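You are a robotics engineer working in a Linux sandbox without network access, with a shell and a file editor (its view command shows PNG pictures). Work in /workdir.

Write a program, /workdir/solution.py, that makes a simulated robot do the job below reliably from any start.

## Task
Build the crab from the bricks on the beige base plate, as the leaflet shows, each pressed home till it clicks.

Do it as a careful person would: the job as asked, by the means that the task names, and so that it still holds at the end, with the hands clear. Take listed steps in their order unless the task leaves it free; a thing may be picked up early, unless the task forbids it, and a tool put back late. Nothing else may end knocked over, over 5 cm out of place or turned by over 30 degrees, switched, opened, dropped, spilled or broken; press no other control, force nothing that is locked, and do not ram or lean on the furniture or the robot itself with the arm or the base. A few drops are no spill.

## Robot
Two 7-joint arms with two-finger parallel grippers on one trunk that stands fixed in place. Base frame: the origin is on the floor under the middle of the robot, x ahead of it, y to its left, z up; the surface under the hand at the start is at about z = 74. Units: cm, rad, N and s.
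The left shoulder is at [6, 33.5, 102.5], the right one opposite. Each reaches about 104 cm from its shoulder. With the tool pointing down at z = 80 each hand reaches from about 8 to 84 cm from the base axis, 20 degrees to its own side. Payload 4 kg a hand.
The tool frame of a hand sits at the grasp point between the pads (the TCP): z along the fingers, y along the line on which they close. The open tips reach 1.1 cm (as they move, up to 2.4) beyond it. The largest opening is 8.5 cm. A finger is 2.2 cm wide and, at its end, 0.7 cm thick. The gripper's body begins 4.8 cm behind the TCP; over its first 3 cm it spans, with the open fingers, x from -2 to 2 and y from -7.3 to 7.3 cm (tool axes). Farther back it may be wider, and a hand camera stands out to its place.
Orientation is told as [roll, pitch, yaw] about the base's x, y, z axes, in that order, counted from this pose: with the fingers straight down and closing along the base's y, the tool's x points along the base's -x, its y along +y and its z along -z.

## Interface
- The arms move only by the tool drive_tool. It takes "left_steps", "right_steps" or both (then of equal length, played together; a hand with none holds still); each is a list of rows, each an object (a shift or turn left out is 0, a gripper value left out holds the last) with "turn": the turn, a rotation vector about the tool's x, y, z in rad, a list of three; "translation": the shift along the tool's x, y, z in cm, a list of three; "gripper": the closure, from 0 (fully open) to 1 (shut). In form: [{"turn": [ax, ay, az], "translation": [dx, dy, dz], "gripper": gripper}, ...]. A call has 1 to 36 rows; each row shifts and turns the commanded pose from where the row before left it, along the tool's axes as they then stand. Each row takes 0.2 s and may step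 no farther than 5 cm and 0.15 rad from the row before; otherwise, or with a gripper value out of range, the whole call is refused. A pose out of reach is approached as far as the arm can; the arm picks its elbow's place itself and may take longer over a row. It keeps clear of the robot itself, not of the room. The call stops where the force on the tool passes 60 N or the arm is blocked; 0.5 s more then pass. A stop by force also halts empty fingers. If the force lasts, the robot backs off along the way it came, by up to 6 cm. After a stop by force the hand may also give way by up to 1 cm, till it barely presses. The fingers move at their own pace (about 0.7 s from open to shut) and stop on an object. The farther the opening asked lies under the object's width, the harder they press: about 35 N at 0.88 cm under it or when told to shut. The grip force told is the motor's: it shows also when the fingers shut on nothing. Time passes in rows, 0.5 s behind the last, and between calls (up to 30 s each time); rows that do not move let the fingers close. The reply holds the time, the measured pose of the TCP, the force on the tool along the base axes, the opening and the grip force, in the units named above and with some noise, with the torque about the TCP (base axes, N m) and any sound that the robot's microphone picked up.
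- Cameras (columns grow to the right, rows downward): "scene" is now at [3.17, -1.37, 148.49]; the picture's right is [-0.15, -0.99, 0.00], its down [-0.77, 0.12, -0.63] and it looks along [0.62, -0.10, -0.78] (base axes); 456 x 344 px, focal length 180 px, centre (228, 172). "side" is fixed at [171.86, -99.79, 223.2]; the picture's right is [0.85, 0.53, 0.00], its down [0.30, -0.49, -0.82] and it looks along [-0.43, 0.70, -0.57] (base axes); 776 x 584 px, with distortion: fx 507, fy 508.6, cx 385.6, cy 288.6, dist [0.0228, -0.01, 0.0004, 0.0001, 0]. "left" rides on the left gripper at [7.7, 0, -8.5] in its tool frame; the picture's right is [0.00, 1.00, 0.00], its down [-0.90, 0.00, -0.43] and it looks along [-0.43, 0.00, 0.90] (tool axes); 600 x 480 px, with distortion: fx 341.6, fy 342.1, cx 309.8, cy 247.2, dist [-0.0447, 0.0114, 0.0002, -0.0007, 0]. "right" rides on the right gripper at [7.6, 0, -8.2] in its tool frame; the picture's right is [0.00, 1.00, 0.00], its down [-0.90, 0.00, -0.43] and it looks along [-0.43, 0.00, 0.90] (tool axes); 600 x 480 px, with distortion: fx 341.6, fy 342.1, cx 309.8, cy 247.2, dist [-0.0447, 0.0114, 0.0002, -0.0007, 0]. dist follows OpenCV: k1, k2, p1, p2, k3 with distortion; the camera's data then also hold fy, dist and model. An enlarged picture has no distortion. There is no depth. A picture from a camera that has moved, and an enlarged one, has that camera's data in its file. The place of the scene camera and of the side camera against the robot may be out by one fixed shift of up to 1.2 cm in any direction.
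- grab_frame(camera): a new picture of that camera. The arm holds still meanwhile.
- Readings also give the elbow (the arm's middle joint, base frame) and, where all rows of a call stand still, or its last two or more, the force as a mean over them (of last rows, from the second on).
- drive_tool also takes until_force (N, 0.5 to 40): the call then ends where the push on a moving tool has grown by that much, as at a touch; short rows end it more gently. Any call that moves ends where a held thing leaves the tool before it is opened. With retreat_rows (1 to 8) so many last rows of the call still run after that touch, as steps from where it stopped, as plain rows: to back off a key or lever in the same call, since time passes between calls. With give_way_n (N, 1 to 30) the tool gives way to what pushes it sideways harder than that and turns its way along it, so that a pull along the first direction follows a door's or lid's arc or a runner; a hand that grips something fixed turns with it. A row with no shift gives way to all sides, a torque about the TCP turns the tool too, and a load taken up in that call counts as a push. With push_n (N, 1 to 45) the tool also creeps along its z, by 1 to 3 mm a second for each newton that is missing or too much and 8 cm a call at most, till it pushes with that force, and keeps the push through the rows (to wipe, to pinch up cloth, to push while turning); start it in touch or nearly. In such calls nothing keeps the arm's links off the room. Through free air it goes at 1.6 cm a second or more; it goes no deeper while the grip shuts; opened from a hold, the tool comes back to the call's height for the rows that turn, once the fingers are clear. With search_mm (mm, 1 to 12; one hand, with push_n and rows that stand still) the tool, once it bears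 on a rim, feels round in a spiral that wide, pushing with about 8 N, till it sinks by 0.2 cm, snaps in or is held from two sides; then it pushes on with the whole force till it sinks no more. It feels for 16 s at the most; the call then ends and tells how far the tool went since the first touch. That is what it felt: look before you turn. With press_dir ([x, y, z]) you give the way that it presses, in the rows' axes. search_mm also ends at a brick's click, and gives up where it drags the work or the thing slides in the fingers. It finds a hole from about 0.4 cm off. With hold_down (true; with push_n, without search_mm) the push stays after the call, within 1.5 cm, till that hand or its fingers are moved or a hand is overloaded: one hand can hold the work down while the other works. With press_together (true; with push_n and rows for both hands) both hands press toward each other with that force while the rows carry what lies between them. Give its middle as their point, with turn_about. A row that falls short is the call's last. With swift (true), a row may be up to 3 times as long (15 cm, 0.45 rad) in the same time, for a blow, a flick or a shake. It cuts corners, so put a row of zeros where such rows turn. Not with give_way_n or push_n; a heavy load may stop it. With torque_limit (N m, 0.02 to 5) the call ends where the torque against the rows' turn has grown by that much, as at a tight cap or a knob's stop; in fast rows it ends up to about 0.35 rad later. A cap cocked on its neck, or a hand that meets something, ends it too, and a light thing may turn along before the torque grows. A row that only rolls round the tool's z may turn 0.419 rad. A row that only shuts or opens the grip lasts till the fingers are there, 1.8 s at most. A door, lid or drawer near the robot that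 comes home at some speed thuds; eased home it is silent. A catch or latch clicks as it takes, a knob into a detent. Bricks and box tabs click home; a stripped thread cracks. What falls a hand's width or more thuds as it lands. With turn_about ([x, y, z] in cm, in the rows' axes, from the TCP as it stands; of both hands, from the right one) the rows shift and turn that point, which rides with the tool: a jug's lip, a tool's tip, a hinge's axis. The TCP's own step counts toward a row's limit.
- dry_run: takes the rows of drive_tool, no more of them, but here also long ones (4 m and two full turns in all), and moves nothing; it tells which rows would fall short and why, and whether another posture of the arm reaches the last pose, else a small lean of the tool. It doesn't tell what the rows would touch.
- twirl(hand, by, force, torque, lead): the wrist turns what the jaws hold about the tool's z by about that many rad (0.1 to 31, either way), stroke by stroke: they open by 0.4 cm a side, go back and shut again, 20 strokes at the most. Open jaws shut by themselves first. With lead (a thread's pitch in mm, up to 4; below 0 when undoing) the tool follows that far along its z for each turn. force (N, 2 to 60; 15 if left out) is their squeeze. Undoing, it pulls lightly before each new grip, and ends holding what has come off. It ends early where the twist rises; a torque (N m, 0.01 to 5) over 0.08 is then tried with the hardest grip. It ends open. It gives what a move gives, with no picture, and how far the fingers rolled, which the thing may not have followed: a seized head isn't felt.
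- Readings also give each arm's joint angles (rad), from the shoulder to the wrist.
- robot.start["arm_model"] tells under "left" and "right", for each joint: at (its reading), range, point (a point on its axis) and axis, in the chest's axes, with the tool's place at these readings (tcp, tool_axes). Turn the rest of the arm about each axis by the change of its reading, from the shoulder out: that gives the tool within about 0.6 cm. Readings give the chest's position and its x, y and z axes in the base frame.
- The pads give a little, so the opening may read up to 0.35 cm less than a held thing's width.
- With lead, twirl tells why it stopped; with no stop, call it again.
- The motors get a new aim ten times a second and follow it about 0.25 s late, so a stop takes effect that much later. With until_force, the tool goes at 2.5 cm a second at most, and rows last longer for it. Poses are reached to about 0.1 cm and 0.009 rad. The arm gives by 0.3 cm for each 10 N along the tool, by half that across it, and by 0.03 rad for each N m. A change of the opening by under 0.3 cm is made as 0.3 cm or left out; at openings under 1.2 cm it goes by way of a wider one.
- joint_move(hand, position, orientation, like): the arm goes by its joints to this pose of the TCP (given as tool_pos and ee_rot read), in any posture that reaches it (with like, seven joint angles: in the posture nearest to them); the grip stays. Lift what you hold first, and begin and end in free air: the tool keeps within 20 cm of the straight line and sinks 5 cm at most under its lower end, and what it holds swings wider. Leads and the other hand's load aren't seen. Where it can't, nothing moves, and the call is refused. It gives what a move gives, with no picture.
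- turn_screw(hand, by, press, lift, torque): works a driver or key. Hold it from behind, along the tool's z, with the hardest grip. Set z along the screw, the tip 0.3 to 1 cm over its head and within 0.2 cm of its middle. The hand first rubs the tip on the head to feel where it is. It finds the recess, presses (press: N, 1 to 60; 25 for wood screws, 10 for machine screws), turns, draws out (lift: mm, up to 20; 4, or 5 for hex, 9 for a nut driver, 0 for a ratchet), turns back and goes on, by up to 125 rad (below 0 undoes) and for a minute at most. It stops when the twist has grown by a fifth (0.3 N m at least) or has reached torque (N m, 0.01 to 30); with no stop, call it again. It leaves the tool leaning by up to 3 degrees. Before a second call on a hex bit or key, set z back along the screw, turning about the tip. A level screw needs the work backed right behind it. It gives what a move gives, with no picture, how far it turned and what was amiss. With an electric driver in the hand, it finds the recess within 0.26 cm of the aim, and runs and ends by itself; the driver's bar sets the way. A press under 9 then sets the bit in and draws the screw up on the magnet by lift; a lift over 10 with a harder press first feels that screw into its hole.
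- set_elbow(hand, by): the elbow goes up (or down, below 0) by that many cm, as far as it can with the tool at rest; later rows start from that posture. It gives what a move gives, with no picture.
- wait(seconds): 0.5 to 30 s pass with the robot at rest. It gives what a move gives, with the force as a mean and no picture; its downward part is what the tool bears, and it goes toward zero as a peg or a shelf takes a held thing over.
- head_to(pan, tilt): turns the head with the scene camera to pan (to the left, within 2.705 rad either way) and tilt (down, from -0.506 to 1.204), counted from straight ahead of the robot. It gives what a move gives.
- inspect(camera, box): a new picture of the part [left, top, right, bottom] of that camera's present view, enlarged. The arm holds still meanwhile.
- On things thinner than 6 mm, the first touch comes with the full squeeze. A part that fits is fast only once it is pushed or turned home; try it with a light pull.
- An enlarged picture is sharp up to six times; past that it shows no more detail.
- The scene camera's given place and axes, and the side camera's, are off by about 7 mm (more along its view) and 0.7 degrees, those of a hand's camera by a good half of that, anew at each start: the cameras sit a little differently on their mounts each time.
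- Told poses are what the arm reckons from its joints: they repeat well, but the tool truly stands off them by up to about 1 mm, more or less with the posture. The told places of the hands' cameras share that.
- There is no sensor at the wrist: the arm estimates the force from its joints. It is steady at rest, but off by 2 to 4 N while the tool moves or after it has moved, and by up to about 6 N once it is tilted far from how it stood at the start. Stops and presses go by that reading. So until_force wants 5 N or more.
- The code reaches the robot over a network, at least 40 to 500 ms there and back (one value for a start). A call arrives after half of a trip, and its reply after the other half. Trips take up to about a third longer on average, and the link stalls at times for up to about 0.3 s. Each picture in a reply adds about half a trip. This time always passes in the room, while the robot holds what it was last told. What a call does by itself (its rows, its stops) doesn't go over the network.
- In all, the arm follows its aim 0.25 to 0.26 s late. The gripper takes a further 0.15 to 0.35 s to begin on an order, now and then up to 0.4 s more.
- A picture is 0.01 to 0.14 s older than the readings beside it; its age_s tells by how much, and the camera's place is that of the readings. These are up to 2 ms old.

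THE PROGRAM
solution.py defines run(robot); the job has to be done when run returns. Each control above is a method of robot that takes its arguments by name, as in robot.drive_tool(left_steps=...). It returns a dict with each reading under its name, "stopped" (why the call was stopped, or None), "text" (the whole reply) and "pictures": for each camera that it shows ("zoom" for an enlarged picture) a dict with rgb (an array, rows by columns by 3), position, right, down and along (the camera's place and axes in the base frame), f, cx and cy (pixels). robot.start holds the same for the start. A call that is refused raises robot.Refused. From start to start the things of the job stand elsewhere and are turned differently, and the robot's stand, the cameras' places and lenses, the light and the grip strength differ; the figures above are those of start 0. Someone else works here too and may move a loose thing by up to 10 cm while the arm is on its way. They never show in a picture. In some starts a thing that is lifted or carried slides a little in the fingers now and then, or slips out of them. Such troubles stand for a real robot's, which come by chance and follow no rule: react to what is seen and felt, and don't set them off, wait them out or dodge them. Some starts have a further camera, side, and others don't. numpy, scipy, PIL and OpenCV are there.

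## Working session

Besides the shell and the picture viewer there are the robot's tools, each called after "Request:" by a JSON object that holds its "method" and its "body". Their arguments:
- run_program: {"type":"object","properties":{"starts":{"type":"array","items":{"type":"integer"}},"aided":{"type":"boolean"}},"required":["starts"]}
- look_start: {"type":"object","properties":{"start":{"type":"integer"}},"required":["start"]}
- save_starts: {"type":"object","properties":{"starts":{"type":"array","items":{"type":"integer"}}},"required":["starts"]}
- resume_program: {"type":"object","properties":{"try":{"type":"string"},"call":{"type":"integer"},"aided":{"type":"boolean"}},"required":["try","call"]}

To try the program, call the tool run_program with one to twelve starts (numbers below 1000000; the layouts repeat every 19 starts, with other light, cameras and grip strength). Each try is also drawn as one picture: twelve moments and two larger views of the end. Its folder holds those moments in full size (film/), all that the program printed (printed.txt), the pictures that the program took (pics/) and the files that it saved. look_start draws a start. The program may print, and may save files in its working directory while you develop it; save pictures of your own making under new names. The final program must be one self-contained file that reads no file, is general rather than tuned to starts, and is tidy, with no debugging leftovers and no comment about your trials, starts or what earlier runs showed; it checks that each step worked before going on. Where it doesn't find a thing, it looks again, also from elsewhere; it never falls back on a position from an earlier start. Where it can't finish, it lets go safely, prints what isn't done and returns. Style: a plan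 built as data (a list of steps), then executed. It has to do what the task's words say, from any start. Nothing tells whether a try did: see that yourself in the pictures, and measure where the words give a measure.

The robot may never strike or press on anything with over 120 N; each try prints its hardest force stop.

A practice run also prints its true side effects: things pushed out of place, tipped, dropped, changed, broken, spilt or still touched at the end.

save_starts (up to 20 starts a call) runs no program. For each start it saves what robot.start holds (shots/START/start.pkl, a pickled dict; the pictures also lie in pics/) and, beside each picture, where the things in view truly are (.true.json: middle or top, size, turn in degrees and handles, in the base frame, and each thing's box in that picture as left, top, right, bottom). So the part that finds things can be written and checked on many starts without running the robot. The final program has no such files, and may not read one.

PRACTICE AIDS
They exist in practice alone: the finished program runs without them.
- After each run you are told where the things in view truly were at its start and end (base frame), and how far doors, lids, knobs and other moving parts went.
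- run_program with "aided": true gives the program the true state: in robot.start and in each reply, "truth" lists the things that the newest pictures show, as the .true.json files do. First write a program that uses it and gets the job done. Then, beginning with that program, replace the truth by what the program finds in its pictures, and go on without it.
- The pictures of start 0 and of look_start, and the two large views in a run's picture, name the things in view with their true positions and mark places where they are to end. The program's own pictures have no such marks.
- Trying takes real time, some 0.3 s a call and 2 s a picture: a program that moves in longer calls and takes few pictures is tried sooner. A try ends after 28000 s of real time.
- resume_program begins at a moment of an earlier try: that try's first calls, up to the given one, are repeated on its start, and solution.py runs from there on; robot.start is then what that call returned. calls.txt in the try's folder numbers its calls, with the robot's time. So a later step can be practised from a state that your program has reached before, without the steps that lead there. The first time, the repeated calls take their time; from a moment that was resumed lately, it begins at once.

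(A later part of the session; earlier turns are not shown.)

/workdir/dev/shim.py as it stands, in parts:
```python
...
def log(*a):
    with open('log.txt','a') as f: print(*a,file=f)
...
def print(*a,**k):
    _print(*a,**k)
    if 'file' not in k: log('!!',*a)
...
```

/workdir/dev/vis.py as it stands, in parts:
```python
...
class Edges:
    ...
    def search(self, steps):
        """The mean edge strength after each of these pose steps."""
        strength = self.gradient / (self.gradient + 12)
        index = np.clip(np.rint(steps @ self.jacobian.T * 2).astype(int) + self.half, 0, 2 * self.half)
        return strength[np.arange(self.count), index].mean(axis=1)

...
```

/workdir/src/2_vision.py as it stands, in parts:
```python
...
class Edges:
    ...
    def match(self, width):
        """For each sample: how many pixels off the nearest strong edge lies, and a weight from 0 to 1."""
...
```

```bash
cd /workdir; cat > dev/S <<'E'
#!/bin/bash
# short log: S [from_call] [to_call] [run]
R=${3:-$(ls -d /workdir/runs/* | tail -1)}
python - "$R" "${1:-0}" "${2:-99999}" <<'P'
import sys,re
n=0
for l in open(sys.argv[1]+'/log.txt'):
    m=re.match(r'    \.(\d+)',l) or re.search(r'#(\d+)',l)
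    if m: n=int(m.group(1))
    if int(sys.argv[2])<=n<=int(sys.argv[3]) and not l.startswith(('> look_closely','< look_at','> sight','> check_seat')):
        l=l.replace(' brick','').replace('the force on the tool change','touch').replace(', ',' ').replace('    .','.').replace('[ ','[')
        l=re.sub(r'(?<![\d])0\.(\d)',r'.\1',re.sub(r' +',' ',l))
        print(l.rstrip()[:170])
P
E
chmod +x dev/S; dev/S 0 150 | grep -v '^\.' | head -90; dev/S 151
```

```text
> survey 0 1 #2 2s
 saw #5 6 of 5 plate (65.31 -11.54 73.97 y-88.4 t.4)
 saw #8 11 of 15 plate (65.51 -10.95 73.82 y-88.3 t.4)
> tune left #8 13s
 saw #12 8 of 16
 saw #14 6 of 14
 saw #16 8 of 16 plate (65.58 -10.48 73.75 y-88.4 t.5)
 calibration [-.0303 .4748 -.2459 .0049 .0045 .0021] table 74.02521872684528
> tune right #16 32s
 saw #21 1 of 16 plate (65.35 -11.49 74.04 y-88.3 t.4)
 saw #23 3 of 16 plate (65.39 -10.26 74.03 y-88.4 t.4)
 saw #25 2 of 15 plate (66.43 -10.90 74.07 y-88.4 t.2)
 calibration [.5458 .1599 .1451 -.0032 .0039 .0013] table 73.99507874069992
> survey #25 53s
 saw #27 9 of 8 plate (65.69 -10.90 73.98 y-88.4 t.1)
 saw #29 5 of 9
 saw #31 7 of 14 plate (65.68 -10.89 73.96 y-88.3 t.3)
 saw #34 11 of 21 plate (65.65 -10.81 73.98 y-88.3 t.2)
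 saw #36 6 of 21
 saw #38 6 of 21 plate (65.63 -10.77 73.97 y-88.4 t.0)
== state 38 built 0
> drag_plate (60.63 -9.77 73.97 y-88.4 t.0) #38 91s
> look_at_work #38 91s
 saw #41 1 of 21 plate (65.72 -10.86 73.99 y-88.3 t.1)
> look_at_work #45 105s
 saw #47 1 of 21 plate (60.95 -9.88 73.98 y-91.8 t.1)
> take step2[0] #47 108s
> pick right white 2x4(46.33 -38.42 73.99 y89.7 t.0) grip(46.33 -38.42 76.97 y-90.3 t.0)w3.16 False #47 108s
 saw #49 1 of 21
!! step 2: the white 2x4 is not where it was seen
== state 49 built 0
> take step2[0] #49 115s
> pick left white 2x4(71.08 28.01 74.04 y85.4 t.0) grip(71.08 28.01 77.02 y-94.6 t.0)w3.16 #49 115s
 saw #52 5 of 20
< look_closely [white 2x4(71.12 28.04 74.06 y85.4 t.1),grip(71.12 28.03 77.04 y-94.6 t.1)w3.16]
> put_down step=step2[0] #55 125s
> pick right white 2x4(51.99 10.96 74.03 y-.0 t.0) grip(51.99 10.96 77.01 y-.0 t.0)w3.16 False #58 133s
 saw #61 4 of 20
< look_closely [white 2x4(51.81 11.01 74.03 y-.1 t.1),grip(51.81 11.01 77.01 y-.1 t.1)w3.16]
> set_on_seat step2[0] #64 143s
 fit white 2x4 (67.35 -10.16 75.97 y-91.6 t.3) d [-.05 -.04 -.058 -.009 .001 -0. ] o.44 e14
 fit white 2x4 (67.34 -10.16 75.79 y-91.7 t.4) d [-.055 -.039 -.246 .003 0. -.001] o.75 e131
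 fit beige base plate (60.98 -9.90 74.01 y-91.9 t.2) d [.031 -.021 .011 .002 .002 .019] o.81 e898
 fit beige base plate (60.98 -9.90 74.01 y-91.9 t.2) d [-0. 0. -0. 0. 0. 0.] o.81 e897
< sight (67.44 -10.07 77.72 y-91.9 t.6)
 fit white 2x4 (67.36 -10.05 75.60 y-92.1 t.2) d [-.013 -.001 -.003 -.001 0. 0. ] o.51 e22
 fit white 2x4 (67.36 -10.14 75.52 y-92.1 t.3) d [-.015 -.089 -.078 .002 -0. 0. ] o.56 e91
 fit beige base plate (60.98 -9.91 74.00 y-91.9 t.2) d [-.005 -.018 -.005 -0. -0. -0. ] o.82 e875
< sight (67.44 -10.08 77.72 y-91.9 t.6)
 fit beige base plate (61.09 -9.81 74.02 y-91.9 t.1) d [.111 -.144 .029 .001 .002 0. ] o.82 e1387
 fit beige base plate (61.09 -9.81 74.02 y-91.9 t.1) d [-0. -0. -0. 0. 0. 0.] o.82 e1389
 fit white 2x4 (67.49 -10.03 74.67 y-92.0 t.0) d [.004 -.005 .02 -.001 -.002 -.002] o.81 e161
< check_seat [.005 .004 .02 .002 -.001 -.002]
== state 78 built 1
> take step2[1] #78 165s
> pick left white 2x4(71.55 11.34 74.03 y88.7 t.0) grip(71.55 11.34 76.46 y178.7 t.0)w6.36 #78 165s
 saw #81 4 of 19
< look_closely [white 2x4(71.60 11.32 74.00 y88.6 t.0),grip(71.60 11.32 76.44 y178.6 t.0)w6.36]
> put_down step=step2[1] #84 175s
> pick right white 2x4(52.06 9.95 74.03 y-119.9 t.0) grip(52.06 9.95 77.01 y60.1 t.0)w3.16 False #87 185s
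 saw #90 3 of 19
< look_closely [white 2x4(51.86 10.10 74.03 y60.0 t.0),grip(51.86 10.10 77.02 y60.0 t.0)w3.16]
> set_on_seat step2[1] #93 197s
 fit white 2x4 (61.10 -9.76 78.14 y-92.0 t.3) d [.044 -.096 -.038 -0. -.001 -.001] o.66 e116
 fit white 2x4 (61.10 -9.76 78.14 y-92.0 t.3) d [.044 -.097 -.039 -0. -.001 -.001] o.66 e116
 fit beige base plate (61.08 -9.81 73.98 y-91.9 t.1) d [-.012 -.006 -.019 -.002 .002 -0. ] o.85 e1048
 fit beige base plate (61.08 -9.81 73.98 y-91.9 t.1) d [0. -0. -0. -0. 0. -0.] o.85 e1048
< sight (61.04 -9.72 77.70 y88.2 t.2)
 fit white 2x4 (61.00 -9.78 75.57 y-92.0 t.4) d [-.003 -.003 -.003 -0. -0. -0. ] o.75 e129
 fit white 2x4 (61.00 -9.78 75.57 y-92.0 t.4) d [-.003 -.003 -.003 -0. -0. -0. ] o.75 e129
 fit beige base plate (61.09 -9.80 73.98 y-91.9 t.1) d [.016 .011 .002 .001 0. -0. ] o.83 e1025
< sight (61.06 -9.71 77.70 y88.2 t.2)
 fit beige base plate (61.01 -9.72 73.97 y-91.6 t.1) d [-.082 .082 -.021 -.001 .002 .005] o.80 e1352
 fit beige base plate (61.01 -9.72 73.97 y-91.6 t.1) d [-0. 0. -0. -0. 0. -0.] o.80 e1350
 fit white 2x4 (61.01 -9.72 74.63 y-91.7 t.2) d [-.001 0. .012 -.001 .001 -0. ] o.79 e140
< check_seat [-0. -.001 .012 -.001 -.001 -0. ]
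== state 107 built 2
> take step3[2] #107 224s
> pick right red 2x3 sloped(58.92 -38.48 73.93 y-100.6 t.1) grip(59.03 -37.89 76.91 y79.4 t.1)w3.16 False #107 224s
 saw #109 4 of 18
< look_closely [red 2x3 sloped(58.84 -38.45 74.01 y-100.7 t.0),grip(58.95 -37.86 76.99 y79.3 t.0)w3.16]
> set_on_seat step3[2] #112 235s
 fit red 2x3 sloped (67.57 -4.08 77.93 y89.0 t.3) d [-.053 .063 -.015 .001 0. -.001] o.67 e45
 fit red 2x3 sloped (67.57 -4.08 77.93 y89.0 t.3) d [-.053 .063 -.016 .001 0. -.001] o.67 e45
 fit beige base plate (61.07 -9.69 74.01 y-91.6 t.1) d [.054 .032 .014 .001 .001 0. ] o.78 e978
 fit beige base plate (61.07 -9.69 74.01 y-91.6 t.1) d [0. -0. 0. -0. 0. -0.] o.78 e979
< sight (67.66 -4.94 77.67 y-91.6 t.1)
 fit red 2x3 sloped (67.67 -3.98 75.55 y88.0 t.3) d [.001 -.005 -.003 .001 -0. -0. ] o.62 e35
 fit red 2x3 sloped (67.67 -3.98 75.55 y88.0 t.3) d [.001 -.005 -.003 .001 -0. -0. ] o.62 e35
 fit beige base plate (61.05 -9.71 73.98 y-91.6 t.1) d [-.018 -.019 -.032 -0. 0. 0. ] o.77 e791
.151 285 r 4 [53.63 -25.24 79.38] [.004 -.004 2.615] F [-.7 -.5 .7] w 4.49 .1
.152 287 r 6 [53.53 -25.23 77.07] [.004 -.005 2.615] F [-1.0 -.4 1.6] w 4.49 .0
.153 289 r 1 [53.53 -25.23 77.1] [.004 -.004 2.615] F [-1.1 -.3 1.6] w 3.16 25.7
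> set_on_seat step4[4] #153 328s
.154 293 r 19 [67.37 -14.8 80.88] [-.007 -.005 -1.6] F [-2.3 -.3 -.2] w 3.16 25.4
 fit red 2x3 sloped (67.30 -15.31 77.81 y-91.8 t.7) d [.036 -.003 -.021 -.002 -0. -0. ] o.25 e-22
 fit red 2x3 sloped (67.32 -15.20 77.67 y-91.7 t.6) d [.054 .111 -.161 .001 -0. .001] o.57 e33
!! step 4: the red 2x3 sloped has slid in the fingers
> put_down step=step4[4] #155 334s
.156 296 r 11 [52.55 -25.65 78.51] [-.005 .0 -.52] F [-.6 -1.0 -.6] w 3.16 26.2
.157 298 r 7 [52.54 -25.75 77.8] [-.005 .0 -.522] F [-.8 -.4 .8] w 3.16 25.7 touch
.158 299 r 2 [52.51 -25.76 80.82] [-.005 -.002 -.522] F [.0 -.2 -.8] w 4.44 .1
== state 158 built 4
> take step4[4] #158 342s
> pick right red 2x3 sloped(53.03 -26.05 74.00 y-29.9 t.0) grip(52.51 -25.75 76.98 y150.1 t.0)w3.16 False #158 342s
.159 300 r 3 [52.49 -25.79 85.98] [.005 -.003 -.522] F [-1.3 -.8 -1.5] w 5.44 .1
 saw #160 3 of 16 plate (60.97 -9.66 73.96 y-91.9 t.2)
< look_closely [red 2x3 sloped(52.96 -25.93 74.01 y-30.0 t.0),grip(52.44 -25.63 76.99 y150.0 t.0)w3.16]
.161 303 r 4 [52.41 -25.63 79.39] [.005 -.002 -.522] F [-.4 -1.2 2.0] w 4.44 .0
.162 304 r 6 [52.47 -25.63 76.97] [.003 -.002 -.522] F [-.5 -.6 .9] w 4.44 .0
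.163 306 r 1 [52.45 -25.63 76.96] [.003 -.002 -.529] F [.2 .2 2.1] w 3.16 26.1
> set_on_seat step4[4] #163 350s
.164 309 r 12 [67.25 -14.93 81.08] [.003 .009 -1.606] F [-1.6 -.5 -.7] w 3.16 25.6
 fit red 2x3 sloped (67.23 -15.54 78.09 y-92.0 t.3) d [.052 -.106 -.008 -.005 0. 0. ] o.62 e38
 fit red 2x3 sloped (67.23 -15.54 78.10 y-92.0 t.3) d [.052 -.106 -.007 -.005 0. 0. ] o.62 e38
 fit beige base plate (60.98 -9.69 73.97 y-91.9 t.2) d [.012 -.274 -.024 -.001 .003 0. ] o.72 e959
 fit beige base plate (60.98 -9.69 73.97 y-91.9 t.2) d [-0. -0. -.001 -0. 0. -0. ] o.72 e958
< sight (67.17 -14.81 77.56 y88.1 t.2)
.166 311 r 6 [67.16 -14.98 78.51] [-.005 .0 -1.605] F [-1.0 -.9 1.5] w 3.16 26.1
 fit red 2x3 sloped (67.10 -15.62 75.52 y-92.0 t.5) d [-.002 .005 -.004 0. 0. -0. ] o.61 e33
 fit red 2x3 sloped (67.10 -15.62 75.52 y-92.0 t.5) d [-.002 .005 -.004 0. -0. -0. ] o.60 e33
 fit beige base plate (60.98 -9.67 73.97 y-91.9 t.2) d [-.007 .018 -.001 0. -0. -0. ] o.76 e760
< sight (67.16 -14.80 77.57 y88.1 t.2)
.168 313 r 4 [67.22 -14.77 78.03] [-.005 .0 -1.605] F [.1 -.5 1.7] w 3.16 25.8 touch
.169 314 r 4 [67.16 -14.78 78.01] [.005 .002 -1.606] F [-.3 .7 10.6] w 3.16 25.4
.170 316 r 4 [67.15 -14.79 78.0] [.011 .004 -1.606] F [.8 .2 19.8] w 3.16 25.6
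.171 317 r 4 [67.14 -14.81 77.88] [.017 .007 -1.607] F [1.0 -.1 26.2] w 3.16 26.3
.172 318 r 3 [67.13 -14.78 77.61] [.023 .007 -1.607] F [2.4 1.6 24.9] w 3.16 25.7
.173 320 r 4 [67.13 -14.79 77.6] [.025 .007 -1.607] F [1.8 1.1 30.0] w 3.16 25.9
.174 322 r 6 [67.14 -14.8 80.62] [-.005 .0 -1.608] F [-.9 -.6 -2.2] w 4.08 .1
> press_home step4[4] .90 1.67 #174 380s
.175 323 r 2 [67.09 -16.4 79.68] [-.005 .0 -1.608] F [-1.5 -.5 1.2] w .95 .2
.176 325 r 5 [67.19 -16.45 79.11] [-.005 .0 -1.608] F [-.4 .5 1.5] w .95 .0 touch
.177 326 r 4 [67.19 -16.42 79.09] [.009 -.002 -1.6] F [-1.7 -.6 9.9] w .95 .0
.178 328 r 4 [67.17 -16.43 79.08] [.014 .004 -1.6] F [-.9 -.4 18.4] w .95 .1
.179 329 r 4 [67.14 -16.45 79.06] [.023 .009 -1.6] F [-.5 -.4 26.2] w 1.0 .7
.180 331 r 4 [66.98 -16.51 79.01] [.025 .012 -1.601] F [-4.4 -1.8 34.9] w .53 5.9
.181 332 r 4 [66.96 -16.52 78.99] [.033 .017 -1.6] F [-3.9 -2.5 43.6] w .53 6.7
.182 334 r 4 [66.94 -16.53 78.98] [.04 .022 -1.6] F [-3.3 -2.2 51.4] w .48 6.2
.183 335 r 6 [67.25 -16.43 80.18] [.005 -.002 -1.6] F [-1.4 .1 .5] w 1.0 .0 the held thing left the tool
> press_home step4[4] -1.10 2.34 #183 399s
.184 336 r 2 [67.22 -14.39 80.37] [-.007 -.004 -1.604] F [-1.4 -2.0 .2] w 1.0 .1
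.185 338 r 5 [67.24 -14.31 79.63] [-.005 -.004 -1.602] F [-.6 .0 2.2] w 1.0 .1 touch
.186 339 r 4 [67.24 -14.3 79.59] [.004 .002 -1.602] F [-.4 .5 10.3] w 1.0 .1
.187 340 r 4 [67.24 -14.27 79.52] [.009 .004 -1.602] F [-1.5 -.1 17.3] w 1.0 .1
.188 342 r 4 [66.91 -14.28 79.33] [.009 .011 -1.604] F [-3.1 -.7 24.1] w .32 .6
.189 344 r 4 [66.86 -14.29 79.31] [.018 .014 -1.604] F [-4.6 -.4 32.5] w 1.0 .7
.190 345 r 4 [66.79 -14.28 79.28] [.028 .015 -1.604] F [-6.1 -1.0 41.2] w 1.04 1.4
.191 347 r 4 [66.67 -14.3 79.25] [.028 .019 -1.606] F [-5.4 -1.9 49.2] w .44 4.8
.192 348 r 3 [66.65 -14.3 79.25] [.031 .019 -1.606] F [-4.3 -2.1 51.5] w .41 3.7
.193 349 r 6 [67.23 -14.23 80.08] [-.004 -.002 -1.606] F [-1.5 -1.6 -.4] w .95 .0 the held thing left the tool
.194 351 r 3 [67.2 -14.22 82.07] [.0 .0 -1.606] F [-1.5 -.3 -.8] w 6.0 .1
 fit beige base plate (61.12 -9.61 73.98 y-91.7 t.2) d [-.105 -.189 -.016 -.001 .003 .004] o.71 e1178
 fit beige base plate (61.12 -9.61 73.98 y-91.7 t.2) d [-0. -0. -0. -0. 0. 0.] o.71 e1179
 fit red 2x3 sloped (67.37 -15.42 74.67 y-91.6 t1.7) d [.015 -.026 .061 -.028 -.003 .001] o.69 e58
< check_seat [.026 .015 .061 .004 -.028 .001]
!! not finished: no click
end #195 427s real cpu 40
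```

```bash
cd /workdir; ls; ls dev runs; wc -l src/*
```

```text
dev
pics
runs
shots
solution.py
src
start0
dev:
L
S
_hook.py
_resume.py
a.png
b.png
base.py
build.py
comp.py
comp2.py
data.py
det.py
draw.py
layouts.py
leaflet.png
lib.py
mosaic.png
resume.sh
sheet.py
shim.py
t1.py
t2.py
t3.py
t4.py
t5.py
t6.py
t7.py
views.py
vis.py

runs:
002_start0
003_start0
004_start0
005_start6
006_start6
007_start6
008_start6
009_start6
010_start6
011_start6
012_start6
013_start6
014_start6
015_start6
  197 src/1_model.py
  414 src/2_vision.py
  152 src/3_hand.py
  131 src/4_scene.py
  541 src/5_job.py
 1435 total
```

```bash
cd /workdir; cat src/1_model.py
```

```text
"""Builds the brick crab on the beige base plate, step by step as the leaflet shows.

The hand cameras find the bricks by colour and measure them by fitting their edges. The arm
nearer to the plate builds; the other one fetches the bricks that the first cannot reach.
Lengths are in cm, angles in rad, forces in N; a pose is a 4 x 4 matrix in the base frame.
"""
import itertools
from collections import namedtuple

import cv2
import numpy as np
from scipy.optimize import least_squares
from scipy.spatial import ConvexHull
from scipy.spatial.transform import Rotation

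# ------------------------------------------------------------------ geometry

UP = np.array([0.0, 0.0, 1.0])


def pose(position=(0, 0, 0), rotation=np.eye(3)):
    T = np.eye(4)
    T[:3, :3], T[:3, 3] = rotation, position
    return T


def turn(vector):
    return Rotation.from_rotvec(vector).as_matrix()


def turn_vector(rotation):
    return Rotation.from_matrix(rotation).as_rotvec()


def flat(x, y, z, yaw):
    return pose((x, y, z), turn((0, 0, yaw)))


def yaw_of(T):
    return np.arctan2(T[1, 0], T[0, 0])


def tilt_of(T):
    return np.arccos(np.clip(T[2, 2], -1, 1))


def wrap(angle, period=2 * np.pi):
    return (angle + period / 2) % period - period / 2


def apply(T, points):
    return np.asarray(points) @ T[:3, :3].T + T[:3, 3]


def shifted(T, vector):
    return pose(T[:3, 3] + vector, T[:3, :3])


def at_height(T, z):
    return shifted(T, (z - T[2, 3]) * UP)


def nudged(T, step):
    """T after a shift step[:3] and a turn step[3:] about its own origin, along the base axes."""
    return pose(T[:3, 3] + step[:3], turn(step[3:]) @ T[:3, :3])


def step_between(A, B):
    return np.r_[B[:3, 3] - A[:3, 3], turn_vector(B[:3, :3] @ A[:3, :3].T)]


def apart(A, B):
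    return np.linalg.norm(A[:2, 3] - B[:2, 3])


# ------------------------------------------------------------------ the bricks

PITCH, BRICK_H, PLATE_H, TOE_H, PLAY = 1.6, 1.92, 0.64, 0.64, 0.02
STUD_H, STUD_R, BORE_R = 0.42, 0.465, 0.29
OTHER, TABLE, RED, ORANGE, BEIGE, WHITE, BLACK, UNSEEN = range(8)


class Shape:
    """A convex body with hollow studs, its origin in the middle of its underside."""

    def __init__(self, corners, studs):
        self.corners = np.array(corners, float)
        self.size = self.corners.max(axis=0) + STUD_H * UP
        self.radius = np.linalg.norm(self.corners[:, :2], axis=1).max()
        self.studs = np.array([(x, y, self.size[2]) for x, y in studs])
        ring = np.array([(np.cos(a), np.sin(a), 0) for a in np.arange(16) * np.pi / 8])
        self.outer = np.vstack([self.corners] + [stud + STUD_R * ring[::2] for stud in self.studs])
        self.outer = self.outer[ConvexHull(self.outer).vertices]
        self.hull = hull = ConvexHull(self.corners)
        self.planes = np.unique(hull.equations.round(6), axis=0)
        # Samples along all edges: point, direction, and the normals of the two faces that meet.
        samples = []
        for i, face in enumerate(hull.simplices):
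            for k, j in enumerate(hull.neighbors[i]):
                normals = hull.equations[[i, j], :3]
                if i < j and normals[0] @ normals[1] < 0.9999:
                    a, b = self.corners[np.delete(face, k)]
                    length = np.linalg.norm(b - a)
                    count = max(1, int(length / 0.15))
                    samples += [(a + (b - a) * (n + 0.5) / count, (b - a) / length, *normals) for n in range(count)]
        self.body_samples = len(samples)
        samples += [(stud + radius * out, np.cross(UP, out), UP, side * out)
                    for stud in self.studs for radius, side in ((STUD_R, 1), (BORE_R, -1)) for out in ring]
        self.points, self.tangents, self.face1, self.face2 = np.array(samples).transpose(1, 0, 2)

    def skin(self, random, count):
        """Points strewn over the body's faces, with their normals and the area that each stands for."""
        triangles = self.corners[self.hull.simplices]
        areas = np.linalg.norm(np.cross(*(triangles[:, 1:] - triangles[:, :1]).transpose(1, 0, 2)), axis=1) / 2
        faces = np.searchsorted(np.cumsum(areas), (np.arange(count) + 0.5) / count * areas.sum())
        points = (random.dirichlet((1, 1, 1), count)[..., None] * triangles[faces]).sum(axis=1)
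        return points, self.hull.equations[faces, :3], np.full(count, areas.sum() / count)


def block(nx, ny, height=BRICK_H, sloped=False):
    """A brick of nx by ny studs; a sloped one falls toward +x and keeps one row of studs."""
    hx, hy = nx * PITCH / 2 - PLAY, ny * PITCH / 2 - PLAY
    top = [(PITCH - nx * PITCH / 2, height), (hx, TOE_H)] if sloped else [(hx, height)]
    side = [(-hx, 0), (-hx, height), *top, (hx, 0)]
    studs = [((i - (nx - 1) / 2) * PITCH, (j - (ny - 1) / 2) * PITCH)
             for i in range(1 if sloped else nx) for j in range(ny)]
    return Shape([(x, y, z) for x, z in side for y in (-hy, hy)], studs)


def cylinder():
    r = PITCH / 2 - PLAY
    return Shape([(r * np.cos(a), r * np.sin(a), z) for a in np.arange(32) * np.pi / 16 for z in (0, BRICK_H)], [(0, 0)])


# period: the least turn about z after which the brick looks the same; hold: where along x it is gripped.
Kind = namedtuple('Kind', 'name colour shape period hold')
PLATE = Kind('beige base plate', BEIGE, block(12, 10, PLATE_H), np.pi, 0)
HAND_OVER = Kind('place for handing over', TABLE, block(6, 6), np.pi, 0)
WHITE_2X4 = Kind('white 2x4 brick', WHITE, block(4, 2), np.pi, 0)
WHITE_2X2 = Kind('white 2x2 brick', WHITE, block(2, 2), np.pi / 2, 0)
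ORANGE_2X4 = Kind('orange 2x4 brick', ORANGE, block(4, 2), np.pi, 0)
ORANGE_SLOPE = Kind('orange 2x2 sloped brick', ORANGE, block(2, 2, sloped=True), 2 * np.pi, -0.3)
RED_2X4 = Kind('red 2x4 brick', RED, block(4, 2), np.pi, 0)
RED_2X6 = Kind('red 2x6 brick', RED, block(6, 2), np.pi, 0)
RED_LONG_SLOPE = Kind('red 2x3 sloped brick', RED, block(3, 2, sloped=True), 2 * np.pi, -0.6)
RED_WIDE_SLOPE = Kind('red 2x4 sloped brick', RED, block(2, 4, sloped=True), 2 * np.pi, -0.25)
BLACK_ROUND = Kind('black round brick', BLACK, cylinder(), np.pi / 6, 0)
KINDS = [WHITE_2X4, WHITE_2X2, ORANGE_2X4, ORANGE_SLOPE, RED_2X4, RED_2X6, RED_LONG_SLOPE, RED_WIDE_SLOPE, BLACK_ROUND]

# ------------------------------------------------------------------ the plan

# Columns count from the left and rows from the front of the leaflet's view from above. facing is
# the way a brick's x points. A brick that goes right beside a neighbour is held by its studs.
Step = namedtuple('Step', 'number kind columns rows layer facing by_studs', defaults=[False])
RIGHT, BACK, LEFT, FRONT = 0, np.pi / 2, np.pi, -np.pi / 2
PLAN = [
    Step(2, WHITE_2X4, (4, 7), (8, 9), 0, RIGHT),
    Step(2, WHITE_2X4, (4, 7), (4, 5), 0, RIGHT),
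    Step(3, RED_LONG_SLOPE, (1, 3), (8, 9), 0, LEFT),
    Step(3, RED_LONG_SLOPE, (1, 3), (4, 5), 0, LEFT),
    Step(4, RED_LONG_SLOPE, (8, 10), (8, 9), 0, RIGHT),
    Step(4, RED_LONG_SLOPE, (8, 10), (4, 5), 0, RIGHT),
    Step(5, ORANGE_2X4, (2, 3), (0, 3), 0, BACK),
    Step(5, ORANGE_2X4, (8, 9), (0, 3), 0, BACK),
    Step(6, ORANGE_SLOPE, (2, 3), (0, 1), 1, FRONT),
    Step(6, ORANGE_SLOPE, (8, 9), (0, 1), 1, FRONT),
    Step(7, RED_2X6, (5, 6), (4, 9), 1, BACK),
    Step(8, RED_2X6, (3, 4), (4, 9), 1, BACK, by_studs=True),
    Step(8, RED_2X6, (7, 8), (4, 9), 1, BACK, by_studs=True),
    Step(9, RED_2X4, (5, 6), (6, 9), 2, BACK),
    Step(10, RED_WIDE_SLOPE, (3, 4), (6, 9), 2, LEFT),
    Step(10, RED_WIDE_SLOPE, (7, 8), (6, 9), 2, RIGHT),
    Step(11, WHITE_2X2, (3, 4), (4, 5), 2, BACK),
    Step(11, WHITE_2X2, (7, 8), (4, 5), 2, BACK),
    Step(12, BLACK_ROUND, (4, 4), (4, 4), 3, BACK),
    Step(12, BLACK_ROUND, (7, 7), (4, 4), 3, BACK),
]


def seat_of(step):
    """The pose of a step's brick on the plate."""
    return flat((np.mean(step.columns) - 5.5) * PITCH, (np.mean(step.rows) - 4.5) * PITCH,
                PLATE_H + step.layer * BRICK_H, step.facing)


def open_side(step, built):
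    """The way (plate axes) that leads off the bricks which the step's brick will touch sideways."""
    way = np.zeros(3)
    for other in (s for s in built if s.layer == step.layer):
        spans = (step.columns, other.columns), (step.rows, other.rows)
        gaps = [max(a[0] - b[1], b[0] - a[1]) for a, b in spans]
        if max(gaps) == 1:
            for axis in (0, 1):
                if gaps[axis] == 1:
                    way[axis] += np.sign(spans[axis][0][0] - spans[axis][1][0])
    return np.sign(way)
```

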